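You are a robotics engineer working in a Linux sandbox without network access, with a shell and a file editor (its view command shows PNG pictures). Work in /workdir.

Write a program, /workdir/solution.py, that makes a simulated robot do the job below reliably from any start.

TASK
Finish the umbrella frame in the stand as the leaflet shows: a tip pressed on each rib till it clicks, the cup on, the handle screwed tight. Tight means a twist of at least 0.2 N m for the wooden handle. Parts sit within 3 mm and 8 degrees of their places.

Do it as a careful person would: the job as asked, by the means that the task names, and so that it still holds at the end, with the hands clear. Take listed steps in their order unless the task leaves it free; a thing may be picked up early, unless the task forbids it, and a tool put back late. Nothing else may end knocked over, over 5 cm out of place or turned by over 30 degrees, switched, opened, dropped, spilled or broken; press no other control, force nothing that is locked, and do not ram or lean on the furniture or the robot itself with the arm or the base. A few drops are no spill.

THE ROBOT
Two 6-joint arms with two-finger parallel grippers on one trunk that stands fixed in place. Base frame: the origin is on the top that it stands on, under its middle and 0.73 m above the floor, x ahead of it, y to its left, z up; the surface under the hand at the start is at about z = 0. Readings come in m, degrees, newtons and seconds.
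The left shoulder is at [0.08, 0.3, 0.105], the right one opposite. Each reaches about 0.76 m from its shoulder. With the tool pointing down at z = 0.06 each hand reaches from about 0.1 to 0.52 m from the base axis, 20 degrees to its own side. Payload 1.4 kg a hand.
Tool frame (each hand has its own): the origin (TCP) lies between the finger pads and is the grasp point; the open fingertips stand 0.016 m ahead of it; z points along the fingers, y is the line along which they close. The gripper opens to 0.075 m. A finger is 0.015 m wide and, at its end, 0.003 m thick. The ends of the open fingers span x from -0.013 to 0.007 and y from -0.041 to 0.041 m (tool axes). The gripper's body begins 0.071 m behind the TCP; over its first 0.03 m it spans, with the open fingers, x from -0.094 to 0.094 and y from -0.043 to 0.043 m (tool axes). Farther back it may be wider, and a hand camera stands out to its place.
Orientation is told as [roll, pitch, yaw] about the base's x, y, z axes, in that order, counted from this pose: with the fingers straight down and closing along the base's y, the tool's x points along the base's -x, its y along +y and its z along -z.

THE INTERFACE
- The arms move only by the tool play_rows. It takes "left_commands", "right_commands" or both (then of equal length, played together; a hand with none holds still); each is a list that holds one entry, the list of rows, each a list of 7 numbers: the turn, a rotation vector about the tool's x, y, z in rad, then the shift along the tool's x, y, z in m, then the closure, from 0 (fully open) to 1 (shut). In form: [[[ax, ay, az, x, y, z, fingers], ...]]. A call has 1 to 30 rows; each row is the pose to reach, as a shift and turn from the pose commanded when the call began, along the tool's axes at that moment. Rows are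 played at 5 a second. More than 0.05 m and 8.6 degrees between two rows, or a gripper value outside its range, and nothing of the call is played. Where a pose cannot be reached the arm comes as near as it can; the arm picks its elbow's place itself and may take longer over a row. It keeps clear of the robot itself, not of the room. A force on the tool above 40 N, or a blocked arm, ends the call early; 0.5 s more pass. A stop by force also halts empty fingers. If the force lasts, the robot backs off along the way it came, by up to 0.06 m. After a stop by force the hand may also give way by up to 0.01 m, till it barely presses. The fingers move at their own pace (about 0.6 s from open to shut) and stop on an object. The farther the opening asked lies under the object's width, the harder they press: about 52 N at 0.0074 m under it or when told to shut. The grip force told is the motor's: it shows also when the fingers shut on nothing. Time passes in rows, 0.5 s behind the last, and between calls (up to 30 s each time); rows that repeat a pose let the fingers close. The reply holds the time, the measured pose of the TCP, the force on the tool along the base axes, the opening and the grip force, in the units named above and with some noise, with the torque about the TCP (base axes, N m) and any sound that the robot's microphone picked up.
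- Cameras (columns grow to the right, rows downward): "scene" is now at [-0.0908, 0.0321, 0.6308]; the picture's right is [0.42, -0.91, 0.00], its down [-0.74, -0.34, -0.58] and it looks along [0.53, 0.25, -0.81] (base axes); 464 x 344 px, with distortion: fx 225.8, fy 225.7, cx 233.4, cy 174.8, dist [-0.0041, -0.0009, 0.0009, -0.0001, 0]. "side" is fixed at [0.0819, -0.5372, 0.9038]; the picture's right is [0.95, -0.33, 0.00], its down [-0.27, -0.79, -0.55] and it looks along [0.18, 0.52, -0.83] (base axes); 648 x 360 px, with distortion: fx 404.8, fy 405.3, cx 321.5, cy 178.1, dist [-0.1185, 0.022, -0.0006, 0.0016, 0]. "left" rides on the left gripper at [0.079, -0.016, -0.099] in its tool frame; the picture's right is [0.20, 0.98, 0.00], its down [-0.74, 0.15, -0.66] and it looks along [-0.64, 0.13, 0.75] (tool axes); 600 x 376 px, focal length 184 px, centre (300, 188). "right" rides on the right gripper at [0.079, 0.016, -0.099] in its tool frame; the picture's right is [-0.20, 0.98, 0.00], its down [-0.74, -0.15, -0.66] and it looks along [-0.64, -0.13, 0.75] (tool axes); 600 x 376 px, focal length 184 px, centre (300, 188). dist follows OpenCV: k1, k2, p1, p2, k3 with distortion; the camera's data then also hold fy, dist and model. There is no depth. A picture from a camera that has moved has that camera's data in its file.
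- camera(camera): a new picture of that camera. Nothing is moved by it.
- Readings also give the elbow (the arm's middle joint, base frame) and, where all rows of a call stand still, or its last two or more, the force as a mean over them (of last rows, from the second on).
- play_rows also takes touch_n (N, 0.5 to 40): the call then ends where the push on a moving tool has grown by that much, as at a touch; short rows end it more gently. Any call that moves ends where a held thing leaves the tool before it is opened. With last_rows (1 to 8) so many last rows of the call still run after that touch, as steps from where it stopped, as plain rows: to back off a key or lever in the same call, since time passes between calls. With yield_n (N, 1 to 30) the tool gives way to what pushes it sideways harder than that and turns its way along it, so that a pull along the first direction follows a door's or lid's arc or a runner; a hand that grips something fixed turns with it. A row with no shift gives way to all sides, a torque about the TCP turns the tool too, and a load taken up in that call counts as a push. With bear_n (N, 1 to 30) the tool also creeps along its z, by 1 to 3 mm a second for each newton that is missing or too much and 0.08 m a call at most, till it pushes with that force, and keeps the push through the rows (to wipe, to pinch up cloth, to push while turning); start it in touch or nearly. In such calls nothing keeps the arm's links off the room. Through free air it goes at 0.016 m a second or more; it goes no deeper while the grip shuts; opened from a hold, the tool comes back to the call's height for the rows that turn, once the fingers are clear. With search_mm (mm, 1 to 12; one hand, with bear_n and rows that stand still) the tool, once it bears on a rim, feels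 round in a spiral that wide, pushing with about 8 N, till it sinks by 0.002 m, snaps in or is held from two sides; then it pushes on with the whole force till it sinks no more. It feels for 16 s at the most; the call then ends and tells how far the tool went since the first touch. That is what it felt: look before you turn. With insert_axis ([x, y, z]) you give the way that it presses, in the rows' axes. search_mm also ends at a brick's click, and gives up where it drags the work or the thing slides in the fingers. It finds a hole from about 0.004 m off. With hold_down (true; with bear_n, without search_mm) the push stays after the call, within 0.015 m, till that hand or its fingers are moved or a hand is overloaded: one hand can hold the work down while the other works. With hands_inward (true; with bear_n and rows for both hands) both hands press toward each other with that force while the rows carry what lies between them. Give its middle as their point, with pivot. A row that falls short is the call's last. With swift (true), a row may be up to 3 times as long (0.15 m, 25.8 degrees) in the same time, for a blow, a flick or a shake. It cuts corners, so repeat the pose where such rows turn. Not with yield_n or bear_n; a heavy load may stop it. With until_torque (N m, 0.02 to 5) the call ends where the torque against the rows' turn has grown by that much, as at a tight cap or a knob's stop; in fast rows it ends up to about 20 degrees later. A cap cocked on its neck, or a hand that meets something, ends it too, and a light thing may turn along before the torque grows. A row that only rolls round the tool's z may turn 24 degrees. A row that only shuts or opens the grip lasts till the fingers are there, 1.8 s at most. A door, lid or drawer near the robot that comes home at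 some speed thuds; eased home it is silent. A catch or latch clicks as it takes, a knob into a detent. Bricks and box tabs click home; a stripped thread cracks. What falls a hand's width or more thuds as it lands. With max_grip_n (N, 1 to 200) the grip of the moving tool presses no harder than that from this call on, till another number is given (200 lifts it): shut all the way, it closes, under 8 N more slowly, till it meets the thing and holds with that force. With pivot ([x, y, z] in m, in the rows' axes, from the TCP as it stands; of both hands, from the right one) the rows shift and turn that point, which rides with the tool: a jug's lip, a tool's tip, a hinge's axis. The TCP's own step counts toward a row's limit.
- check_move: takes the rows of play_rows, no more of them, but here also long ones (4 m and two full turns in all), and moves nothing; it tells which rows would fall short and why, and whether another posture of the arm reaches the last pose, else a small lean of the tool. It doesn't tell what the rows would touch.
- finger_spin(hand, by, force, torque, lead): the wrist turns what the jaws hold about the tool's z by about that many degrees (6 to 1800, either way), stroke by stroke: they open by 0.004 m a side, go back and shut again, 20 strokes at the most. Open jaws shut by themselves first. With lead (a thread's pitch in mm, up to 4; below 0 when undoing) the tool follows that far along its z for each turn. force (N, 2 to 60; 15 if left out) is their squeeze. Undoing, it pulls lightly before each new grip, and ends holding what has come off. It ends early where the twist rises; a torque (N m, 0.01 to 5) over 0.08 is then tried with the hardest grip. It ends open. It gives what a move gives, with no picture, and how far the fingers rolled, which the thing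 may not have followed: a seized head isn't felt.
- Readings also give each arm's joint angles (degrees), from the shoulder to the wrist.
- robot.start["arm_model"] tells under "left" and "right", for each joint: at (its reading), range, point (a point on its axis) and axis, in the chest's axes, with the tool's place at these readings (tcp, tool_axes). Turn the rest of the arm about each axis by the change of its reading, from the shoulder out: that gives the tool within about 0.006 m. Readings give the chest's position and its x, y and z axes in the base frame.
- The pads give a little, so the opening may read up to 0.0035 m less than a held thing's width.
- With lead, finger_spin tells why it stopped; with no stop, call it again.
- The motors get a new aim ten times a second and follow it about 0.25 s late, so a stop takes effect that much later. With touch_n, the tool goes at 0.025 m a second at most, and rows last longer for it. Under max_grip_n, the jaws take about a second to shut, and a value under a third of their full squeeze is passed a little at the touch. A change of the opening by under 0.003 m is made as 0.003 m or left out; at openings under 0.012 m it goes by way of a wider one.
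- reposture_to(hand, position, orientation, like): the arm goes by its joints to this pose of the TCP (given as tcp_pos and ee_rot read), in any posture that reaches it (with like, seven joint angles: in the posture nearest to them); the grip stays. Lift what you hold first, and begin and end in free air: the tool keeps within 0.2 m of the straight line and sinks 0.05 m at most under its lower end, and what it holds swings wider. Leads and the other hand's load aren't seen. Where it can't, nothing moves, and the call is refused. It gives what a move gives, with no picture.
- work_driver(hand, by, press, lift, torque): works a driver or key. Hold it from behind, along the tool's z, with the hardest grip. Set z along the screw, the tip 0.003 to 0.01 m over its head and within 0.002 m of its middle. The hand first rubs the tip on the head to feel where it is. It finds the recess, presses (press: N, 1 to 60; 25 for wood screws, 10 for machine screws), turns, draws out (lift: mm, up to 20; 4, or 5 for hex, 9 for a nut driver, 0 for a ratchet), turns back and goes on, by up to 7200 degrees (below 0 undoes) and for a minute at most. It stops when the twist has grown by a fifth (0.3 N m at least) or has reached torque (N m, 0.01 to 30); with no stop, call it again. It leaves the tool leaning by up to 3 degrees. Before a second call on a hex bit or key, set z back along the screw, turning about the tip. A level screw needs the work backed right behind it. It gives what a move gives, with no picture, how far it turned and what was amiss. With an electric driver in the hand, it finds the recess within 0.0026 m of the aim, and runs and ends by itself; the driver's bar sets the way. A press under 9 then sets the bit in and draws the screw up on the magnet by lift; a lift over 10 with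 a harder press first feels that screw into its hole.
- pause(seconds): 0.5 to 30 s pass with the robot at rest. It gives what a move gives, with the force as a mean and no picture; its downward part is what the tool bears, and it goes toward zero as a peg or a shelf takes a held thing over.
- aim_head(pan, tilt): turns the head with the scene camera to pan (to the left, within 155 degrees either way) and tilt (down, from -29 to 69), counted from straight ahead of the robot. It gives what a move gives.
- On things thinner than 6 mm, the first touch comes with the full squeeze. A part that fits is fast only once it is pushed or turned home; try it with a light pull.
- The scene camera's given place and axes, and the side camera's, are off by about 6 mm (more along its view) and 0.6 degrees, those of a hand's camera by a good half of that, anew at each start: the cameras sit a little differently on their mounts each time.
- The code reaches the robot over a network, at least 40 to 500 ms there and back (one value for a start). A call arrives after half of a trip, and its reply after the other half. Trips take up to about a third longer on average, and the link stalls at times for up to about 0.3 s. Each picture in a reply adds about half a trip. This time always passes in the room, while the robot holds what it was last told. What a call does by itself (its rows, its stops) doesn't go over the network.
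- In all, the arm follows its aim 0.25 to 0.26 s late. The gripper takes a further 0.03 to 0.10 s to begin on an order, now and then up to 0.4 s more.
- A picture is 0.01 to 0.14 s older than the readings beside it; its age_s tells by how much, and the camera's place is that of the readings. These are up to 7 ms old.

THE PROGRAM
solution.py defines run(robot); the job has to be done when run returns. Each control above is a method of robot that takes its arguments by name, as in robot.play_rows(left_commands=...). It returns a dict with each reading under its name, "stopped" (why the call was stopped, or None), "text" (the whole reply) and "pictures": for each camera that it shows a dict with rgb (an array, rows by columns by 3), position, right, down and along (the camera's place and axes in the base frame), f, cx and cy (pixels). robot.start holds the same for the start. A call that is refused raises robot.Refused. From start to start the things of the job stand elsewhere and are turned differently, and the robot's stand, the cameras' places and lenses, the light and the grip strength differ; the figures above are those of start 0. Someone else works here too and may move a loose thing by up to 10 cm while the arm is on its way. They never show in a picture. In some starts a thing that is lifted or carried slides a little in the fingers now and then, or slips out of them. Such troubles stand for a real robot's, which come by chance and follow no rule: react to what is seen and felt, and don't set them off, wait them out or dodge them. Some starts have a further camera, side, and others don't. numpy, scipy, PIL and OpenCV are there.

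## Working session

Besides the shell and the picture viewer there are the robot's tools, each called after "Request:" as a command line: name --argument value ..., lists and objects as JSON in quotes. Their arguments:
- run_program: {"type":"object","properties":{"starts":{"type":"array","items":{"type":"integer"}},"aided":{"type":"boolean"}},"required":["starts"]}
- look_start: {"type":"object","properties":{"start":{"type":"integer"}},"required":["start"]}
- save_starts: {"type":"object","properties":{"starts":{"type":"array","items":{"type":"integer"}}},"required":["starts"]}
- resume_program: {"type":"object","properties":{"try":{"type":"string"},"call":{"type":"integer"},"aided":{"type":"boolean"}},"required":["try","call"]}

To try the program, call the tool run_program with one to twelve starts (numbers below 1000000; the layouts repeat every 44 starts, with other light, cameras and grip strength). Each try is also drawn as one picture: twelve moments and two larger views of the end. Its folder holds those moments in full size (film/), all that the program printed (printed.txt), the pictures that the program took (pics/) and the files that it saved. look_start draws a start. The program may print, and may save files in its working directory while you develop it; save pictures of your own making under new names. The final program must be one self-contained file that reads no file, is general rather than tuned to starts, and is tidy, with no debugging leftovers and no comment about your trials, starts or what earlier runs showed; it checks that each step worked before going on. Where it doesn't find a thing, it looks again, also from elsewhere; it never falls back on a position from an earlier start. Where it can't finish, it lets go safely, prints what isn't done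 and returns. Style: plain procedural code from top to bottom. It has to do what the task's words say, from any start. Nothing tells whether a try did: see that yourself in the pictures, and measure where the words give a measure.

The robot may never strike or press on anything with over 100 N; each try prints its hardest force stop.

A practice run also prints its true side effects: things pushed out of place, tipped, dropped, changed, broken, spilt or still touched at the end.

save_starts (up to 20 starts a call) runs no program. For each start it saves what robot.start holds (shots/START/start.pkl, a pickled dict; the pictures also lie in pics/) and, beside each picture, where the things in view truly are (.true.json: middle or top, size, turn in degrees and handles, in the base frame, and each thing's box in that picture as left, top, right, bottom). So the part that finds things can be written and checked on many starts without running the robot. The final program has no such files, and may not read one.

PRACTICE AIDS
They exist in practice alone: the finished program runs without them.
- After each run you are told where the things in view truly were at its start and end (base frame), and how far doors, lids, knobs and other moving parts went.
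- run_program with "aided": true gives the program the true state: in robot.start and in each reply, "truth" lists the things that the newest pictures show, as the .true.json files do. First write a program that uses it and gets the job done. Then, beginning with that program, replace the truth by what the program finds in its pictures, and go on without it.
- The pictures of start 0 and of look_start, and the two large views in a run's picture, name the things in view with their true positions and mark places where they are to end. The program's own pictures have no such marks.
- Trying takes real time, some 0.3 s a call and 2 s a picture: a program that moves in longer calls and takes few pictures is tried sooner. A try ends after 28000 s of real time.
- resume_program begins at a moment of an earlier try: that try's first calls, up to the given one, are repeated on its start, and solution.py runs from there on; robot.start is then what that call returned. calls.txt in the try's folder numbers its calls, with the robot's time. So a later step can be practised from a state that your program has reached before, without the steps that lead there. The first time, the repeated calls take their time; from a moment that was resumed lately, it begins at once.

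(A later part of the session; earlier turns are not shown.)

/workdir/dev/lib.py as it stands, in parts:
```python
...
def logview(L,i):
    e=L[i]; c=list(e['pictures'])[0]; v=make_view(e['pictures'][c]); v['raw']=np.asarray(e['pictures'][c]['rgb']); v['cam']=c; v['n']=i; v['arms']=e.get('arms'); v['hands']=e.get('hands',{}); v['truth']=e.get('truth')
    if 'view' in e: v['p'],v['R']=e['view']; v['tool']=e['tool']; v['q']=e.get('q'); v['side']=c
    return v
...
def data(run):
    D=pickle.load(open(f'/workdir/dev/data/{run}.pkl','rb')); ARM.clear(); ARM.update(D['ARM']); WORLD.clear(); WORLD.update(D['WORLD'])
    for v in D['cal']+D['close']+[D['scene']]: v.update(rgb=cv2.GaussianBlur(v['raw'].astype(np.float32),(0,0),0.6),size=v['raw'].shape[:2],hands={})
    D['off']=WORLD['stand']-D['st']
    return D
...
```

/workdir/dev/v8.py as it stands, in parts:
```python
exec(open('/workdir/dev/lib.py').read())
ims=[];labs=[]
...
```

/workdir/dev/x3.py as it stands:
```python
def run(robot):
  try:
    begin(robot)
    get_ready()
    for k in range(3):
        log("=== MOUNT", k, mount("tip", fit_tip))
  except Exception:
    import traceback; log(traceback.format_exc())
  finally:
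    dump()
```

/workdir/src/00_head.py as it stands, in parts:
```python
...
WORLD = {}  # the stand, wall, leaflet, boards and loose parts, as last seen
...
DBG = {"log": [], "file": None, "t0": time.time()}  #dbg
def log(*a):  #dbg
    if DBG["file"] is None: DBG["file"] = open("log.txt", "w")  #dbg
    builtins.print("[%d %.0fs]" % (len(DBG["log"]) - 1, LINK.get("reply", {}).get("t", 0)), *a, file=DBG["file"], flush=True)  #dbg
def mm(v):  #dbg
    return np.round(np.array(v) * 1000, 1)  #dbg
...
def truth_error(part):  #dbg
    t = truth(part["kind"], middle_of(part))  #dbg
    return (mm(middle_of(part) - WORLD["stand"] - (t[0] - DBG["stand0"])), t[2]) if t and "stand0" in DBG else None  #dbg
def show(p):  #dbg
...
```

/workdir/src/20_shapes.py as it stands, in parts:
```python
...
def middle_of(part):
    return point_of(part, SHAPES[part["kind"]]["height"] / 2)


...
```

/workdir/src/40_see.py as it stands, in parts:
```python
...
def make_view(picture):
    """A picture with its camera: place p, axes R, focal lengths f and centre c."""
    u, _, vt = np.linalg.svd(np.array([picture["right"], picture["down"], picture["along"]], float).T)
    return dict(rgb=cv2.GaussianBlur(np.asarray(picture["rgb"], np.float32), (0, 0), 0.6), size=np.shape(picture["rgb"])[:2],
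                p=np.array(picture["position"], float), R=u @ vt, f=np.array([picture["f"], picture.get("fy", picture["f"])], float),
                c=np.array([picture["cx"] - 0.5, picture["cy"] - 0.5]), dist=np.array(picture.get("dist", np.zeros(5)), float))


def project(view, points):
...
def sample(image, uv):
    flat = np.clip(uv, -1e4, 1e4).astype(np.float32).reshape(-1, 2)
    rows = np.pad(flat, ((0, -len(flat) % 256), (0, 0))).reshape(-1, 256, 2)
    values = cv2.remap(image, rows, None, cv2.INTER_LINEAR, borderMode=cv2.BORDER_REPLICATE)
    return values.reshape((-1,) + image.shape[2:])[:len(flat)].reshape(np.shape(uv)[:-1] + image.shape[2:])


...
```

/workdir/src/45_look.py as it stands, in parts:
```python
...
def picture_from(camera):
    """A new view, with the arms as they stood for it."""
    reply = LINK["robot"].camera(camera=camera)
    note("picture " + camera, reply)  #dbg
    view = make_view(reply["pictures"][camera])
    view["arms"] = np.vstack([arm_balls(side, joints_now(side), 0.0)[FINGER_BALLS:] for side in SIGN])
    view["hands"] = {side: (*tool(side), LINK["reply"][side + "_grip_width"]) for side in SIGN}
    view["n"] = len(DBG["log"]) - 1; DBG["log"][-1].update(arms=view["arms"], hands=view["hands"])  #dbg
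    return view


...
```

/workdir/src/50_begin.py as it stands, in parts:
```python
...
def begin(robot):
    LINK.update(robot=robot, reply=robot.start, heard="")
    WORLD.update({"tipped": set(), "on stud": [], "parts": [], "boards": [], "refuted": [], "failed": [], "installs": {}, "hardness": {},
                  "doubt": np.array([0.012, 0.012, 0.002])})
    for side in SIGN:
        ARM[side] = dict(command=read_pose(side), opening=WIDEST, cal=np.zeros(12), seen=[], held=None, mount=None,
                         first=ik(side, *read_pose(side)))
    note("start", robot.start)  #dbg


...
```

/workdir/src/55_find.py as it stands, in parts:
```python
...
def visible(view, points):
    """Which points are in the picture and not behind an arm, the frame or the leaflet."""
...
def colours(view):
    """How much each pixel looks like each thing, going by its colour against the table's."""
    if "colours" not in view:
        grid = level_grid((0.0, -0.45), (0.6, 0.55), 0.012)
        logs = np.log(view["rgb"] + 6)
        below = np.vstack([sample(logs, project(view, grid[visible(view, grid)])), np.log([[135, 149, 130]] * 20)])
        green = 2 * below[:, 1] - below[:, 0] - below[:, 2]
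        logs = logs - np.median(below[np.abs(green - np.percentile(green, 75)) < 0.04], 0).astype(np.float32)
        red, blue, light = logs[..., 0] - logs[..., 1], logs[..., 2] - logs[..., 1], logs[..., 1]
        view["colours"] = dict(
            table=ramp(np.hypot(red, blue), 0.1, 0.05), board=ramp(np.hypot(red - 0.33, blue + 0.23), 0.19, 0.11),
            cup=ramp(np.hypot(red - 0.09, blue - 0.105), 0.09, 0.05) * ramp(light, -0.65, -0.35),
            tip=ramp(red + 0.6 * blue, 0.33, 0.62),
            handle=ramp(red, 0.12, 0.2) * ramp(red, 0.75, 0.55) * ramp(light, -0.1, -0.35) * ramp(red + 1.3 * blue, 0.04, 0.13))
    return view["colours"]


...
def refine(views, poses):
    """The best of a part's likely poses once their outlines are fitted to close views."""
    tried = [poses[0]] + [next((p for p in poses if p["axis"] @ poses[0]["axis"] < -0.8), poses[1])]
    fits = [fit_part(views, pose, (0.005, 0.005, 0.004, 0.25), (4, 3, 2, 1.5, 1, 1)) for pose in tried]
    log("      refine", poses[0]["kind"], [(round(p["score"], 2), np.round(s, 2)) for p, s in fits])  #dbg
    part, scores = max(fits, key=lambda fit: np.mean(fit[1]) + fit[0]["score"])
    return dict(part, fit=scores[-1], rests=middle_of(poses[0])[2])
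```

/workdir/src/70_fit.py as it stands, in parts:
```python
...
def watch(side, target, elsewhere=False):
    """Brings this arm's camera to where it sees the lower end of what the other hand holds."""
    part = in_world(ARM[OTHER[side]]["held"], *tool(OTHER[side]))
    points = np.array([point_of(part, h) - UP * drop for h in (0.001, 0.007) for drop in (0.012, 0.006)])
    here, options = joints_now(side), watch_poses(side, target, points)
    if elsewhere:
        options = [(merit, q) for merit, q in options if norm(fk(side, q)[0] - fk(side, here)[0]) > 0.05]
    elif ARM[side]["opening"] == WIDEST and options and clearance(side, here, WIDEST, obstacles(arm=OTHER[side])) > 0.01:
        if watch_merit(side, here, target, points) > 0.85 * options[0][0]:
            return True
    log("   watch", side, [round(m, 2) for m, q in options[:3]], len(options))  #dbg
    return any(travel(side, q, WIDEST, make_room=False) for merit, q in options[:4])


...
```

Request:
run_program --starts '[4,6]' --aided true

```text
start 4: the program ran to its end; ended at 95 s after 71 calls; force stops 0; side effects: tip1 is still touched; picture: runs/021_start4/film.png
truly, at the start (base frame, m): silver tip cup middle [0.248, -0.193, 0.008], turned -122.0 degrees; red rib tip middle [0.471, 0.076, 0.005], turned 14.0 degrees; red rib tip middle [0.342, 0.255, 0.005], turned -138.0 degrees; red rib tip middle [0.312, 0.2, 0.026], turned -90.0 degrees; red rib tip middle [0.312, 0.14, 0.026], turned -90.0 degrees; red rib tip middle [0.362, 0.2, 0.026], turned -90.0 degrees; red rib tip middle [0.362, 0.14, 0.026], turned -90.0 degrees; red rib tip middle [0.305, 0.172, 0.017], turned 33.0 degrees; red rib tip middle [0.136, 0.139, 0.005], turned 175.0 degrees; wooden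 handle middle [0.361, -0.188, 0.027], turned 164.0 degrees; handle board middle [0.339, -0.22, 0.012], turned -105.0 degrees; tipping leaflet middle [0.561, -0.31, 0.133], turned -84.0 degrees; tip board middle [0.337, 0.17, 0.01], turned -90.0 degrees; frame stand middle [0.337, -0.03, 0.105], turned -90.0 degrees
truly, at the end (base frame, m): silver tip cup middle [0.248, -0.193, 0.008], turned -122.0 degrees; red rib tip middle [0.471, 0.076, 0.005], turned 14.0 degrees; red rib tip middle [0.298, 0.014, 0.209], turned 174.0 degrees; red rib tip middle [0.312, 0.2, 0.026], turned -90.0 degrees; red rib tip middle [0.312, 0.14, 0.026], turned -90.0 degrees; red rib tip middle [0.362, 0.2, 0.026], turned -90.0 degrees; red rib tip middle [0.362, 0.14, 0.026], turned -90.0 degrees; red rib tip middle [0.305, 0.172, 0.017], turned 33.0 degrees; red rib tip middle [0.136, 0.139, 0.005], turned 175.0 degrees; wooden handle middle [0.361, -0.188, 0.027], turned 164.0 degrees; frame stand middle [0.337, -0.03, 0.105], turned -90.0 degrees; handle board middle [0.339, -0.22, 0.012], turned -105.0 degrees; tip board middle [0.337, 0.17, 0.01], turned -90.0 degrees; tipping leaflet middle [0.561, -0.31, 0.133], turned -84.0 degrees

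start 6: the program ran to its end; ended at 108 s after 71 calls; force stops 0; side effects: tip6 is still touched; picture: runs/021_start6/film.png
truly, at the start (base frame, m): silver tip cup middle [0.423, -0.174, 0.008], turned 56.0 degrees; red rib tip middle [0.538, 0.293, 0.005], turned -47.0 degrees; red rib tip middle [0.149, 0.181, 0.005], turned 99.0 degrees; red rib tip middle [0.362, 0.2, 0.026], turned -90.0 degrees; red rib tip middle [0.362, 0.14, 0.026], turned -90.0 degrees; red rib tip middle [0.412, 0.2, 0.026], turned -90.0 degrees; red rib tip middle [0.412, 0.14, 0.026], turned -90.0 degrees; red rib tip middle [0.306, 0.319, 0.005], turned 175.0 degrees; red rib tip middle [0.295, 0.03, 0.005], turned -55.0 degrees; wooden handle middle [0.281, -0.244, 0.015], turned 98.0 degrees; handle board middle [0.394, -0.234, 0.012], turned -93.0 degrees; tip board middle [0.387, 0.17, 0.01], turned -90.0 degrees; tipping leaflet middle [0.606, -0.306, 0.133], turned -90.0 degrees; frame stand middle [0.387, -0.03, 0.105], turned -90.0 degrees
truly, at the end (base frame, m): silver tip cup middle [0.423, -0.174, 0.008], turned 56.0 degrees; red rib tip middle [0.538, 0.293, 0.005], turned -47.0 degrees; red rib tip middle [0.149, 0.181, 0.005], turned 99.0 degrees; red rib tip middle [0.362, 0.2, 0.026], turned -90.0 degrees; red rib tip middle [0.362, 0.14, 0.026], turned -90.0 degrees; red rib tip middle [0.412, 0.2, 0.026], turned -90.0 degrees; red rib tip middle [0.324, -0.027, 0.209], turned 130.0 degrees; red rib tip middle [0.295, 0.03, 0.005], turned -55.0 degrees; wooden handle middle [0.281, -0.244, 0.015], turned 98.0 degrees; frame stand middle [0.387, -0.03, 0.105], turned -90.0 degrees; handle board middle [0.394, -0.234, 0.012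], turned -93.0 degrees; tip board middle [0.387, 0.17, 0.01], turned -90.0 degrees; tipping leaflet middle [0.606, -0.306, 0.133], turned -90.0 degrees
```

```bash
cd /workdir && cat runs/021_start4/log.txt | tail -n +12 | cut -c1-220
```

```text
[38 41s] locate right 0.44 [ 0.5  0.7 -0.4] [ 0.  -0.1 -0.3]
[41 43s] locate right 0.44 [-0.8  1.3 -1.4] [-0.2 -0.2 -0.1]
[44 46s] locate right 0.45 [-0.1  0.3 -0.6] [-0.1 -0.4  0.5]
[44 46s] cal right [ 0.1  0.1  0.  -1.   0.4 -4.4] [-15.9   7.2   0.9   0.4   0.3  -0.5]
[46 50s] recentre [12.7 -4.5  0. ] [340.5 -30.4   0. ]
[48 51s] board [340. 170.   0.] 0 0.77
[48 51s] board [ 343. -223.    0.] -16 0.65
[48 51s]   part tip [316. 140.  26.] yaw 0 tilt 0 score 0.82 fit 0.00 err (array([ 0.5,  0.4, -0.5]), 0)
[48 51s]   part tip [366. 201.  26.] yaw 0 tilt 0 score 0.74 fit 0.00 err (array([ 0.3,  1. , -0.5]), 0)
[48 51s]   part tip [367. 141.  26.] yaw 0 tilt 0 score 0.70 fit 0.00 err (array([ 1.5,  1.6, -0.5]), 0)
[48 51s]   part tip [476.  75.   6.] yaw -162 tilt 90 score 0.69 fit 0.00 err (array([ 1.1, -0.4,  0.5]), 85)
[48 51s]   part tip [316. 200.  26.] yaw 0 tilt 0 score 0.68 fit 0.00 err (array([ 0.5,  0.4, -0.5]), 0)
[48 51s]   part tip [138. 138.   6.] yaw 0 tilt 90 score 0.68 fit 0.00 err (array([-1.1, -0.4,  0.6]), 85)
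[48 51s]   part tip [309. 172.  18.] yaw -144 tilt 90 score 0.62 fit 0.00 err (array([0.9, 0.8, 0.6]), 85)
[48 51s]   part tip [344. 253.   6.] yaw 36 tilt 90 score 0.60 fit 0.00 err (array([-1.3, -1.2,  0.6]), 85)
[48 51s]   part cup [ 250. -192.    8.] yaw 0 tilt 0 score 0.55 fit 0.00 err (array([-1.5,  1.2,  0. ]), 0)
[48 51s]   part handle [ 370. -189.   28.] yaw -18 tilt 90 score 0.53 fit 0.00 err (array([ 5.1, -0.6,  0.6]), 87)
[48 51s] PICK tip [344. 253.   6.] yaw 36 tilt 90 score 0.60 fit 0.00 err (array([-1.3, -1.2,  0.6]), 85) left merit 1.10 direct 1.10 skew 0 lean 85 open 22.6 
[54 69s]       refine tip [(0.81, array([0.52, 0.43])), (0.78, array([0.31, 0.28]))]
[54 69s]       refine tip [(0.8, array([0.49, 0.47])), (0.45, array([0.06, 0.36]))]
[54 69s]       refine tip [(0.77, array([0.41, 0.39])), (0.41, array([0.11, 0.23]))]
[54 69s]       refine tip [(0.65, array([0.22, 0.16])), (0.65, array([0.47, 0.34]))]
[54 69s]    level -1.2
[54 69s]    board moved [-6.5  2.5  0. ] 0
[54 69s] PICK tip [341. 256.   6.] yaw 43 tilt 94 score 0.81 fit 0.43 err (array([-4.9,  1. ,  0.6]), 85) left merit 1.10 direct 1.10 skew 0 lean 90 open 22.6 here
[56 75s]       settle [1.  1.  0.2]
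[57 76s]       settle [-1.2 -0.4 -0.5]
[58 78s]       settle [ 0.9  0.1 -0.2]
[59 80s]       come down True [ 0.9  0.1 -1.4] [-0.1, 1.7, 6.7]
[61 81s]       between tip [341. 256.   5.] yaw 42 tilt 93 score 0.81 fit 0.43 err (array([-4.8,  1. ,  0.3]), 85) [0.41] miss [-0.6 -0.3 -0.3]
[65 86s]    in hand left 0.0098 [-0.9  0.3 11.3] [-0.9994 -0.0121 -0.0337] -> [-0.4  0.5  7.7] [-0.9983 -0.0324 -0.0489] [0.5]
[65 86s]    hover left 3 1.07 yaw 312 lean 87 [ 53. -35. 148. -23.  93.   5.]
[67 91s]    watch right [np.float64(0.88), np.float64(0.87), np.float64(0.84)] 64
[70 95s] locate left 0.27 [ 1.8 -1.1 -1.7] [ 1.2  1.  -0.3]
[71 95s] locate right 0.4 [ 0.9 -0.8 -0.2] [ 0.  -0.2 -0.4]
[71 95s] Traceback (most recent call last):
  File "solution.py", line 1825, in run
    log("=== MOUNT", k, mount("tip", fit_tip))
                        ~~~~~^^^^^^^^^^^^^^^^
  File "solution.py", line 1813, in mount
    if place and watch(OTHER[side], place[0]) and fit(side, *place):
                                                  ~~~^^^^^^^^^^^^^^
  File "solution.py", line 1768, in fit_tip
    if not line_up(side, target, yaw, 0.0007):
           ~~~~~~~^^^^^^^^^^^^^^^^^^^^^^^^^^^
  File "solution.py", line 1699, in line_up
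    if not measure_held(side, target, wide):
           ~~~~~~~~~~~~^^^^^^^^^^^^^^^^^^^^
  File "solution.py", line 1671, in measure_held
    part, scores = see_in_hand(side, views, own["tool"], turns, reach)
                   ~~~~~~~~~~~^^^^^^^^^^^^^^^^^^^^^^^^^^^^^^^^^^^^^^^^
  File "solution.py", line 1600, in see_in_hand
    return track(views, [in_world(guess, p, R) for guess in held_guesses(ARM[side]["held"], turns)], shifts, (0.002, 0.002, 0.002, 0.1))
  File "solution.py", line 888, in track
    scores[i] += 0.4 * seen_as(view, pose["kind"], part_balls(pose)[:, :3] + shifts[:, None]).mean(1)
                       ~~~~~~~^^^^^^^^^^^^^^^^^^^^^^^^^^^^^^^^^^^^^^^^^^^^^^^^^^^^^^^^^^^^^^^
  File "solution.py", line 1076, in seen_as
    return sample(colours(view)[kind], project(view, points))
                  ~~~~~~~^^^^^^
  File "solution.py", line 1063, in colours
    below = np.vstack([sample(logs, project(view, grid[visible(view, grid)])), np.log([[135, 149, 130]] * 20)])
                       ~~~~~~^^^^^^^^^^^^^^^^^^^^^^^^^^^^^^^^^^^^^^^^^^^^^^^^
  File "solution.py", line 675, in sample
    values = cv2.remap(image, rows, None, cv2.INTER_LINEAR, borderMode=cv2.BORDER_REPLICATE)
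cv2.error: OpenCV(4.12.0) /io/opencv/modules/imgproc/src/imgwarp.cpp:1703: error: (-215:Assertion failed) !_map1.empty() in function 'remap'


[71 95s] real time 89 cpu 19
```

```bash
cd /workdir && python3 - <<'E'
s=open('src/55_find.py').read()
old=s[s.index('        below = np.vstack([sample(logs'):s.index('        red, blue, light =')]
s=s.replace(old,'''        below = sample(logs, project(view, grid))[visible(view, grid)]
        if len(below) > 150:
            green = 2 * below[:, 1] - below[:, 0] - below[:, 2]
            WORLD["table"][view["camera"]] = np.median(below[np.abs(green - np.percentile(green, 75)) < 0.04], 0)
        logs = logs - WORLD["table"].get(view["camera"], np.log(np.float32([135, 149, 130])))
''')
open('src/55_find.py','w').write(s)
s=open('src/45_look.py').read()
s=s.replace('view = make_view(reply["pictures"][camera])','view = dict(make_view(reply["pictures"][camera]), camera=camera)')
open('src/45_look.py','w').write(s)
s=open('src/50_begin.py').read()
s=s.replace('"hardness": {},','"hardness": {}, "table": {},')
open('src/50_begin.py','w').write(s)
s=open('dev/lib.py').read()
s=s.replace("v['cam']=c;","v['cam']=v['camera']=c;").replace("hands={})","hands={},camera=v['cam'])").replace("    D['off']=","    WORLD['table']={}\n    D['off']=")
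open('dev/lib.py','w').write(s)
s=open('src/70_fit.py').read().replace('[round(m, 2) for m, q','[round(float(m), 2) for m, q'); open('src/70_fit.py','w').write(s)
s=open('src/55_find.py').read().replace('[(round(p["score"], 2), np.round(s, 2)) for p, s in fits]','[(round(p["score"], 2), np.round(s, 2).tolist()) for p, s in fits]'); open('src/55_find.py','w').write(s)
s=open('src/00_head.py').read().replace('return (mm(middle_of(part) - WORLD["stand"] - (t[0] - DBG["stand0"])), t[2])','return "%s %s" % (mm(middle_of(part) - WORLD["stand"] - (t[0] - DBG["stand0"])), t[2])'); open('src/00_head.py','w').write(s)
E
python3 dev/build.py dev dev/x3.py
cat > dev/lg <<'E'
#!/bin/bash
# usage: lg RUN START [pattern-to-exclude]
sed -n '/recentre/,$p' /workdir/runs/$1_start$2/log.txt | grep -v -E "${3:-refine|  part |locate|board}" | cut -c1-${W:-200}
E
chmod +x dev/lg
```

```text
1831 lines
```

Request:
run_program --starts '[4,6]' --aided true

```text
start 4: the program ran to its end; ended at 550 s after 418 calls; force stops 0; side effects: none; picture: runs/022_start4/film.png
truly, at the start (base frame, m): silver tip cup middle [0.248, -0.193, 0.008], turned -122.0 degrees; red rib tip middle [0.471, 0.076, 0.005], turned 14.0 degrees; red rib tip middle [0.342, 0.255, 0.005], turned -138.0 degrees; red rib tip middle [0.312, 0.2, 0.026], turned -90.0 degrees; red rib tip middle [0.312, 0.14, 0.026], turned -90.0 degrees; red rib tip middle [0.362, 0.2, 0.026], turned -90.0 degrees; red rib tip middle [0.362, 0.14, 0.026], turned -90.0 degrees; red rib tip middle [0.305, 0.172, 0.017], turned 33.0 degrees; red rib tip middle [0.136, 0.139, 0.005], turned 175.0 degrees; wooden handle middle [0.361, -0.188, 0.027], turned 164.0 degrees; handle board middle [0.339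, -0.22, 0.012], turned -105.0 degrees; tipping leaflet middle [0.561, -0.31, 0.133], turned -84.0 degrees; tip board middle [0.337, 0.17, 0.01], turned -90.0 degrees; frame stand middle [0.337, -0.03, 0.105], turned -90.0 degrees
truly, at the end (base frame, m): silver tip cup middle [0.248, -0.193, 0.008], turned -122.0 degrees; red rib tip middle [0.471, 0.076, 0.005], turned 14.0 degrees; red rib tip middle [0.295, 0.012, 0.186], turned -169.0 degrees; red rib tip middle [0.312, 0.2, 0.026], turned -90.0 degrees; red rib tip middle [0.312, 0.14, 0.026], turned -90.0 degrees; red rib tip middle [0.362, 0.2, 0.026], turned -90.0 degrees; red rib tip middle [0.362, 0.14, 0.026], turned -90.0 degrees; red rib tip middle [0.277, -0.03, 0.186], turned 134.0 degrees; red rib tip middle [0.337, 0.03, 0.186], turned -5.0 degrees; wooden handle middle [0.361, -0.188, 0.027], turned 164.0 degrees; frame stand middle [0.337, -0.03, 0.105], turned -90.0 degrees; tip board middle [0.337, 0.17, 0.01], turned -90.0 degrees; handle board middle [0.339, -0.22, 0.012], turned -105.0 degrees; tipping leaflet middle [0.561, -0.31, 0.133], turned -84.0 degrees

start 6: the program ran to its end; ended at 299 s after 195 calls; force stops 0; side effects: none; picture: runs/022_start6/film.png
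truly, at the start (base frame, m): silver tip cup middle [0.423, -0.174, 0.008], turned 56.0 degrees; red rib tip middle [0.538, 0.293, 0.005], turned -47.0 degrees; red rib tip middle [0.149, 0.181, 0.005], turned 99.0 degrees; red rib tip middle [0.362, 0.2, 0.026], turned -90.0 degrees; red rib tip middle [0.362, 0.14, 0.026], turned -90.0 degrees; red rib tip middle [0.412, 0.2, 0.026], turned -90.0 degrees; red rib tip middle [0.412, 0.14, 0.026], turned -90.0 degrees; red rib tip middle [0.306, 0.319, 0.005], turned 175.0 degrees; red rib tip middle [0.295, 0.03, 0.005], turned -55.0 degrees; wooden handle middle [0.281, -0.244, 0.015], turned 98.0 degrees; handle board middle [0.394, -0.234, 0.012], turned -93.0 degrees; tip board middle [0.387, 0.17, 0.01], turned -90.0 degrees; tipping leaflet middle [0.606, -0.306, 0.133], turned -90.0 degrees; frame stand middle [0.387, -0.03, 0.105], turned -90.0 degrees
truly, at the end (base frame, m): silver tip cup middle [0.423, -0.174, 0.008], turned 56.0 degrees; red rib tip middle [0.345, 0.013, 0.186], turned 96.0 degrees; red rib tip middle [0.362, 0.2, 0.026], turned -90.0 degrees; red rib tip middle [0.362, 0.14, 0.026], turned -90.0 degrees; red rib tip middle [0.412, 0.2, 0.026], turned -90.0 degrees; red rib tip middle [0.412, 0.14, 0.026], turned -90.0 degrees; red rib tip middle [0.327, -0.03, 0.186], turned 155.0 degrees; red rib tip middle [0.262, -0.147, 0.005], turned -128.0 degrees; wooden handle middle [0.281, -0.244, 0.015], turned 98.0 degrees; handle board middle [0.394, -0.234, 0.012], turned -93.0 degrees; frame stand middle [0.387, -0.03, 0.105], turned -90.0 degrees; tip board middle [0.387, 0.17, 0.01], turned -90.0 degrees; tipping leaflet middle [0.606, -0.306, 0.133], turned -90.0 degrees
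```

```bash
cd /workdir && dev/lg 022 4 "refine|  part |board" | head -90
```

```text
[46 50s] recentre [12.5 -4.7  0. ] [340.3 -30.5   0. ]
[48 51s] PICK tip [345. 255.   6.] yaw 36 tilt 90 score 0.61 fit 0.00 err [-0.5  0.1  0.6] 85 left merit 1.10 direct 1.10 skew 0 lean 85 open 22.6 
[54 70s]    level 0.5
[54 70s] PICK tip [341. 256.   6.] yaw 42 tilt 92 score 0.76 fit 0.50 err [-4.8  1.5  0.6] 85 left merit 1.10 direct 1.10 skew 0 lean 88 open 22.6 here
[56 77s]       settle [1.2 1.  0.1]
[57 79s]       settle [-1.5 -0.3 -1.4]
[58 80s]       settle [ 0.8 -0.4  1.2]
[59 83s]       come down True [ 1.1 -0.3  0.1] [1.9, 1.4, 8.5]
[61 84s]       between tip [341. 256.   5.] yaw 42 tilt 91 score 0.76 fit 0.50 err [-4.5  1.1  0.2] 85 [0.41] miss [-0.6 -0.4 -0.6]
[65 88s]    in hand left 0.0098 [-0.8  0.3 11.4] [-0.9982 -0.003  -0.0598] -> [-0.2  0.4  7.3] [-0.9961 -0.0441 -0.0765] [0.5]
[65 88s]    hover left 3 1.07 yaw 312 lean 86 [ 53. -34. 146. -20.  93.   6.]
[67 94s]    watch right [0.98, 0.89, 0.84] 66
[70 98s] locate left 0.34 [ 1.9 -2.8 -1.1] [ 2.1  1.2 -0.5]
[71 98s] locate right 0.44 [ 0.9 -1.  -0.8] [-0.  -0.1 -0. ]
[71 98s]    held [ 1.5  1.3 14.1] [-0.0278  0.0584  0.9979] [0.41 0.68] in tool [1.5 0.2 5. ] 82 | true [-0.3 -0.5  0.6] 4
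[72 100s]       settle [ 2.1  0.9 -0.2]
[73 102s]       settle [-0.8  0.3 -0.7]
[74 104s]       settle [-2.3  0.2 -2.4]
[75 106s]       settle [ 2.3  0.2 -1.4]
[76 106s] locate left 0.37 [-1.2  1.1 -0.8] [ 0.4 -0.5 -0.3]
[77 106s] locate right 0.44 [ 0.2 -0.2 -1. ] [-0.1 -0.1  0.1]
[77 106s]    held [2.6 0.9 2.7] [-0.0062 -0.0471  0.9989] [0.51 0.68] in tool [1.3 0.1 5.3] 83 | true [ 0.1 -0.3  1.2] 2
[78 108s]       settle [ 0.3 -1.2 -2.7]
[79 110s]       settle [-0.1  1.8  0.8]
[80 112s]       settle [-1.2 -0.1 -0.5]
[81 114s]       settle [ 0.7  0.6 -0.1]
[82 114s] locate left 0.36 [-1.1  1.2 -1. ] [ 0.4 -0.6 -0.3]
[83 114s] locate right 0.46 [ 0.6 -0.5 -0.7] [-0.  -0.1  0.1]
[83 114s]    held [0.4 1.1 4. ] [ 0.0259 -0.0179  0.9995] [0.6  0.66] in tool [1.3 0.4 5.5] 85 | true [0.3 0.2 1.5] 1
[84 116s]       settle [ 0.5  0.8 -2.4]
[85 118s]       settle [0.7 0.1 1.7]
[86 120s]       settle [-0.8 -0.8 -1.2]
[87 121s]       settle [ 0.4 -0.4  1.3]
[88 121s] locate left 0.34 [-1.1  1.2 -0.8] [ 0.3 -0.6 -0.4]
[89 121s] locate right 0.44 [ 0.1 -0.1 -0.9] [-0.  -0.1  0.2]
[89 121s]    held [ 0.5 -0.6  5.6] [-0.0066  0.0099  0.9999] [0.58 0.66] in tool [0.9 0.3 5.5] 84 | true [-0.  -0.   1.1] 2
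[91 125s]       bear 4 [ -2.1  -0.3 182.7] [0.1, -0.23, 2.61] 0.0098 | true [-1.1 -1.4  1.2] 2
[92 126s]       bear 8 [ -3.6  -0.5 177.6] [0.8, -0.64, 6.42] 0.0098 | true [-2.5 -1.7 -0.9] 2
[94 129s]    STOP stopped in row 6 (left hand): the arm was blocked; the commanded pose is now the measured one []
[94 129s]       bear 14 [ -1.3   0.5 176.8] [-0.56, -1.47, 12.01] 0.0098 | true [-0.1 -0.7  0.3] 2
[96 133s]    HEARD snap
[96 133s]    STOP stopped in row 13 (left hand): the arm was blocked; the commanded pose is now the measured one []
[96 133s]       bear 20 [ -3.5   2.1 171.6] [-0.22, -1.2, 19.44] 0.0098 | true [-2.2 -0.3 -0.9] 6
[100 137s] locate right 0.44 [-0.4  0.6 -0.9] [-0.  -0.1  0.2]
[100 137s]    sits right tip 3 [0.  0.1 0.4] [0.66] | true [ 0.5 -0.4  0.9] 1
[100 137s] === MOUNT 0 True
[100 137s] PICK tip [138. 138.   6.] yaw 0 tilt 90 score 0.63 fit 0.00 err [-0.9 -0.3  0.6] 85 left merit 1.03 direct 0.89 skew 0 lean 95 open 22.6 
[106 144s]    level 0.5
[106 144s] PICK tip [138. 140.   6.] yaw -5 tilt 87 score 0.79 fit 0.50 err [-1.1  1.7  0.6] 85 left merit 1.03 direct 1.03 skew 0 lean 93 open 22.6 here
[108 148s]       settle [-8.4  5.1 -8. ]
[109 150s]       settle [0.9 2.5 1.3]
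[110 152s]       settle [-0.7 -1.   0.2]
[111 154s]       come down True [-1.3 -0.7  2.8] [1.0, 0.1, 15.9]
[113 156s]       between tip [133. 144.   5.] yaw 3 tilt 87 score 0.79 fit 0.50 err [-3.5  0.1  0.2] 85 [0.37] miss [-4.8 -4.7  0.3]
[116 160s]       settle [-7.   4.9 -6.9]
[117 161s]       settle [-0.   2.7 -0.6]
[118 163s]       settle [-1.3  0.5 -0.9]
[119 165s]       come down True [-0.8 -0.4  0.6] [1.2, 1.0, 8.9]
[121 166s]       between tip [132. 148.   5.] yaw 6 tilt 89 score 0.79 fit 0.50 err [-3.   1.  -0.2] 85 [0.37] miss [-0.2 -5.1 -0.3]
[124 170s]       settle [-6.3  6.2 -7.3]
[125 172s]       settle [-0.1 -1.8  2.3]
[126 174s]       settle [-1.9  1.6 -0.7]
[127 176s]       come down True [-2.6  5.8  0.8] [1.8, 1.6, 13.6]
[129 177s]       between tip [131. 157.   5.] yaw 4 tilt 92 score 0.79 fit 0.50 err [-3.6 -0.4 -0.4] 86 [0.38] miss [ 0.9 -2.3 -0.3]
[133 181s]    in hand left 0.0098 [-1.4  2.1 10.9] [-0.9758  0.1763  0.1297] -> [-4.2  1.1  8.6] [-0.9542  0.0792  0.2884] [0.41]
[133 181s]    SET DOWN left 1.2 [163.4 160.6  12.5]
[139 195s] PICK tip [164. 162.   6.] yaw -107 tilt 90 score 0.70 fit 0.00 err [  7.1 -34.    0.5] 85 left merit 1.03 direct 0.89 skew 0 lean 95 open 22.6 
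[145 199s] SEARCH tip [0.1644 0.1615 0.0055]
[154 217s] PICK tip [155. 195.   6.] yaw -126 tilt 90 score 0.70 fit 0.00 err [-2.7 -0.9  0.6] 85 left merit 1.03 direct 1.03 skew 0 lean 75 open 22.6 
[155 217s]    CHECK 8 left hand would fall short: row 8 (row 8: the arm would meet the robot's body; short by 0.013 m and 0.0 degrees; no clear posture reaches the last pos
[156 217s]    CHECK 10 left hand would fall short: row 10 (row 10: the arm would meet the robot's body; short by 0.01 m and 0.0 degrees; no clear posture reaches the last po
[157 217s]    CHECK 9 left hand would fall short: row 3, 4, 5, 6, 7, 8, 9 (row 3: the arm would meet the robot's body; short by 0.006 m and 3.0 degrees; no clear posture re
[158 217s]    CHECK 11 left hand would fall short: row 6, 7, 8, 9, 10, 11 (row 6: the arm would meet the robot's body; short by 0.012 m and 6.0 degrees; no clear posture rea
[159 217s]    CHECK 11 left hand would fall short: row 7, 8, 9, 10, 11 (row 7: the arm would meet the robot's body; short by 0.011 m and 3.0 degrees; no clear posture reache
[160 217s]    CHECK 12 left hand would fall short: row 8, 9, 10, 11, 12 (row 8: the arm would meet the robot's body; short by 0.017 m and 7.0 degrees; no clear posture reach
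[160 217s] PICK tip [305. 170.  18.] yaw -144 tilt 90 score 0.67 fit 0.00 err [-3.1 -1.5  0.6] 85 left merit 0.81 direct 0.81 skew 0 lean 85 open 22.6 
[166 226s]    level -0.1
[166 226s] PICK tip [308. 171.  18.] yaw -146 tilt 87 score 0.83 fit 0.43 err [-0.6 -0.2  0.6] 85 left merit 0.76 direct 0.76 skew 0 lean 73 open 22.6 here
[168 234s]       settle [-4.7  3.6 -9.3]
[169 236s]       settle [-1.8  2.4 -2.7]
[170 237s]       settle [-0.1 -0.4  0.2]
[171 240s]       come down True [ 3.3 -1.4  3.2] [-1.1, 0.1, 8.2]
[173 241s]       between tip [310. 174.  17.] yaw -142 tilt 87 score 0.83 fit 0.43 err [-0.7 -0.7  0. ] 85 [0.22] miss [-1.   3.3  0.8]
[177 245s]    in hand left 0.0098 [-2.  -4.9 11.3] [-0.9433  0.0705 -0.3245] -> [-3.8  0.6 15. ] [-0.7634  0.0712 -0.642 ] [0.43]
[177 245s]    hover left 4 1.12 yaw 300 lean 50 [ 58. -11. 102.  36.  89.  -1.]
[179 250s]    watch right [0.84, 0.84, 0.82] 42
[182 254s] locate left 0.38 [-0.9  0.5  0. ] [ 0.1 -0.2 -0.2]
[183 254s] locate right 0.46 [ 0.3  0.6 -0.5] [-0.  -0.3  0.2]
[183 254s]    held [-6.6  9.5 -1.1] [ 0.1968 -0.2871  0.9375] [0.49 0.58] in tool [-2.7 -0.4 12.8] 67 | true [ 0.1 -0.4  0.5] 20
[185 258s]       settle [-1.4 -4.3 -2.4]
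```

```bash
cd /workdir; ls; wc -l src/*; cat src/00_head* src/10_kin*
```

```text
dev
pics
runs
shots
solution.py
src
start0
   58 src/00_head.py
  165 src/10_kin.py
  186 src/20_shapes.py
  216 src/30_move.py
  265 src/40_see.py
   47 src/45_look.py
   70 src/50_begin.py
  205 src/55_find.py
  127 src/58_survey.py
  180 src/60_plan.py
  124 src/65_pick.py
  137 src/70_fit.py
   39 src/90_run.py
 1819 total
"""Finishes the umbrella frame: eight tips pressed on the ribs, the cup on the stud, the handle screwed tight.

The stand serves as the measuring frame: each arm is calibrated on pictures of it, and while one hand
brings a part the other hand's camera watches from the side. Lengths are in metres, angles in radians.
"""
import functools
import itertools
import math
import re
import pickle, builtins, time  #dbg

import cv2
import numpy as np
from scipy.optimize import least_squares
from scipy.sparse.csgraph import dijkstra
from scipy.spatial.distance import cdist
from scipy.spatial.transform import Rotation

LINK = {}   # the robot and its last readings
ARM = {}    # for each side: commanded pose, opening, calibration, camera mount, what it holds
WORLD = {}  # the stand, wall, leaflet, boards and loose parts, as last seen

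UP = np.array([0.0, 0.0, 1.0])
SIGN = {"left": 1.0, "right": -1.0}
OTHER = {"left": "right", "right": "left"}
DEG = math.pi / 180
RANDOM = np.random.default_rng(0)
np.set_printoptions(precision=4, suppress=True, linewidth=200)  #dbg
DBG = {"log": [], "file": None, "t0": time.time()}  #dbg
def log(*a):  #dbg
    if DBG["file"] is None: DBG["file"] = open("log.txt", "w")  #dbg
    builtins.print("[%d %.0fs]" % (len(DBG["log"]) - 1, LINK.get("reply", {}).get("t", 0)), *a, file=DBG["file"], flush=True)  #dbg
def mm(v):  #dbg
    return np.round(np.array(v) * 1000, 1)  #dbg
def note(tag, r):  #dbg
    import copy  #dbg
    d = {k: v for k, v in r.items() if k != "pictures"}  #dbg
    d["tag"] = tag  #dbg
    d["state"] = pickle.dumps((ARM, {k: v for k, v in WORLD.items() if k != "views"}))  #dbg
    d["pictures"] = {c: dict(p) for c, p in r.get("pictures", {}).items()}  #dbg
    if "truth" in r: DBG["truth"] = r["truth"]  #dbg
    for t in r.get("truth", []):  #dbg
        if t["name"] == "frame stand": DBG["stand0"] = np.array(t["centre"]) * [1, 1, 0]  #dbg
    DBG["log"].append(d)  #dbg
def dump():  #dbg
    log("real time", round(time.time() - DBG["t0"]), "cpu", round(time.process_time()))  #dbg
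    pickle.dump(DBG["log"], open("log.pkl", "wb"))  #dbg
    pickle.dump((ARM, {k: v for k, v in WORLD.items() if k != "views"}), open("state.pkl", "wb"))  #dbg
def truth(name, near):  #dbg
    ts = [t for t in DBG.get("truth", []) if name in t["name"] and "board" not in t["name"] and "leaflet" not in t["name"] and (name == "cup" or "cup" not in t["name"])]  #dbg
    if not ts: return None  #dbg
    t = min(ts, key=lambda t: np.linalg.norm(np.array(t["centre"]) - near))  #dbg
    return t["centre"], t["yaw"], t["tilt"]  #dbg
def truth_error(part):  #dbg
    t = truth(part["kind"], middle_of(part))  #dbg
    return "%s %s" % (mm(middle_of(part) - WORLD["stand"] - (t[0] - DBG["stand0"])), t[2]) if t and "stand0" in DBG else None  #dbg
def show(p):  #dbg
    return "%s %s yaw %d tilt %d score %.2f fit %.2f err %s" % (p["kind"], mm(middle_of(p)).round(), yaw_of(p["axis"]) / DEG, angle_between(p["axis"], UP) / DEG, p.get("score", 0), p.get("fit", 0), truth_error(p))  #dbg


# ---------------------------------------------------------------- rotations and kinematics

DOWN_POSE = np.diag([-1.0, 1.0, -1.0])
BASE_X, BASE_Y, SHOULDER_OUT, SHOULDER_Z = 0.06, 0.3, 0.02, 0.105
UPPER, FORE, FORE_BEND, WRIST = 0.264, 0.2522, 13.76 * DEG, 0.0739
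TCP_FROM_WRIST = np.array([0.044, 0.0, 0.1663])
LIMITS = np.radians([[-148, 173], [-88, 118], [2, 175], [-88, 88], [2, 178], [-118, 118]])
STIFFNESS = np.array([80.0, 80, 80, 10, 10, 10])
FRICTION_LAG = np.radians([0.45, 0.85, 1.05, 1.1, 0.8, 0.8])
BACKLASH = np.radians([0.2, 0.06, 0.06, 0.06, 0.05, 0.05])
CAL_SIGMA = np.r_[np.radians([1, 1, 1.5, 2.5, 2.5, 3]), 0.02, 0.02, 0.005, [0.001] * 3]


def rot(v):
    return cv2.Rodrigues(np.asarray(v, float))[0]


def rotvec(R):
    return Rotation.from_matrix(R).as_rotvec()


def rx(a):
    c, s = math.cos(a), math.sin(a)
    return np.array([[1, 0, 0], [0, c, -s], [0, s, c]])


def ry(a):
    c, s = math.cos(a), math.sin(a)
    return np.array([[c, 0, s], [0, 1, 0], [-s, 0, c]])


def rz(a):
    c, s = math.cos(a), math.sin(a)
    return np.array([[c, -s, 0], [s, c, 0], [0, 0, 1]])


def norm(v):
    return float(np.linalg.norm(v))


def unit(v):
    return np.asarray(v, float) / (norm(v) + 1e-12)


def heading(yaw):
    return np.array([math.cos(yaw), math.sin(yaw), 0.0])


def yaw_of(v):
    return math.atan2(v[1], v[0])


def angle_between(a, b):
    return math.atan2(norm(np.cross(a, b)), float(a @ b))


def turn_onto(a, b):
    """The least rotation that takes direction a to direction b."""
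    return rot(unit(np.cross(a, b)) * angle_between(a, b))


def tool_axes(yaw, lean):
    """Tool axes with level jaws and the fingers leaning from straight down toward the heading yaw."""
    return rz(yaw) @ ry(-lean) @ DOWN_POSE


def arm_base(side):
    return np.array([BASE_X, SIGN[side] * BASE_Y, 0.0])


def chain(side, q):
    """Shoulder, elbow, wrist, the crossing of the last two axes, the fifth axis, the TCP and the tool's axes."""
    s = SIGN[side]
    R = rz(-s * q[0])
    shoulder = arm_base(side) + UP * SHOULDER_Z + R[:, 0] * SHOULDER_OUT
    elbow = shoulder + (R @ ry(q[1]))[:, 2] * UPPER
    wrist = elbow + (R @ ry(q[1] + q[2] - FORE_BEND))[:, 2] * FORE
    R = R @ ry(q[1] + q[2] + q[3])
    cross = wrist + R[:, 2] * WRIST
    axes = R @ rx(-s * (q[4] - math.pi / 2)) @ rz(-s * q[5])
    return shoulder, elbow, wrist, cross, R[:, 0], cross + axes @ TCP_FROM_WRIST, axes


def fk(side, q):
    return chain(side, q)[5:]


def ik(side, p, R):
    s = SIGN[side]
    w = p - R @ TCP_FROM_WRIST - arm_base(side) - UP * SHOULDER_Z
    M = rz(-yaw_of(w)) @ R
    pitch = math.atan2(M[0, 2], M[2, 2]) % (2 * math.pi)
    u = math.hypot(w[0], w[1]) - SHOULDER_OUT - WRIST * math.sin(pitch)
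    v = w[2] - WRIST * math.cos(pitch)
    c = (u * u + v * v - UPPER ** 2 - FORE ** 2) / (2 * UPPER * FORE)
    if abs(c) > 1:
        return None
    bend = math.acos(c)
    q2 = math.atan2(u, v) - math.atan2(FORE * math.sin(bend), UPPER + FORE * c)
    q3 = bend + FORE_BEND
    q5 = math.pi / 2 + s * math.asin(max(-1.0, min(1.0, M[1, 2])))
    return np.array([-s * yaw_of(w), q2, q3, pitch - q2 - q3, q5, -s * math.atan2(M[1, 0], M[1, 1])])


def slack(q):
    """How far the joints are from their ends, from a stretched elbow and from the wrist's dead point."""
    if q is None:
        return -1.0
    return float(min((q - LIMITS[:, 0]).min(), (LIMITS[:, 1] - q).min(), q[2] - 30 * DEG, 72 * DEG - abs(q[4] - math.pi / 2)))


def jacobian(side, q, point):
    """Shift of a point of the tool, and turn of the tool, for each joint's turn."""
    p, R = fk(side, q)
    steps = [fk(side, q + d) for d in np.eye(6) * 1e-6]
    return np.array([np.r_[p2 - p + (R2 - R) @ point, rotvec(R2 @ R.T)] for p2, R2 in steps]).T / 1e-6


def true_pose(side, q, cal=None):
    """Where the tool truly is at these joint readings: with joint, base and tool offsets."""
    cal = ARM[side]["cal"] if cal is None else cal
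    p, R = fk(side, q + cal[:6])
    return p + cal[6:9] + R @ cal[9:], R


def joints_for(side, p, R):
    cal = ARM[side]["cal"]
    q = ik(side, p - cal[6:9] - R @ cal[9:], R)
    return None if q is None else q - cal[:6]


def read_pose(side):
    reply = LINK["reply"]
    turn = Rotation.from_euler("xyz", reply[side + "_ee_rot"], degrees=True).as_matrix()
    return np.array(reply[side + "_tcp_pos"], float), turn @ DOWN_POSE


def commanded(side):
    return ik(side, *ARM[side]["command"])


def joints_now(side):
    q = ik(side, *read_pose(side))
    return q - BACKLASH * np.tanh((commanded(side) - q) / 0.004)


def tool(side):
    return true_pose(side, joints_now(side))


def start_error(side, cal):
    return true_pose(side, ARM[side]["first"], cal)[0] - fk(side, ARM[side]["first"])[0]


def calibrate(side):
    """Fits the arm's offsets to the tool poses that its camera has measured; the readings are right at the start pose."""
    def misfit(cal):
        rows = []
        for q, p, R in ARM[side]["seen"][-14:]:
            pm, Rm = true_pose(side, q, cal)
            rows.append(np.r_[(pm - p) / 0.001, rotvec(Rm @ R.T) / 0.006])
        return np.r_[np.ravel(rows), cal / CAL_SIGMA, start_error(side, cal) / WORLD["doubt"]]
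    ARM[side]["cal"] = least_squares(misfit, ARM[side]["cal"], loss="soft_l1", f_scale=1.5, x_scale=CAL_SIGMA, max_nfev=15).x
```

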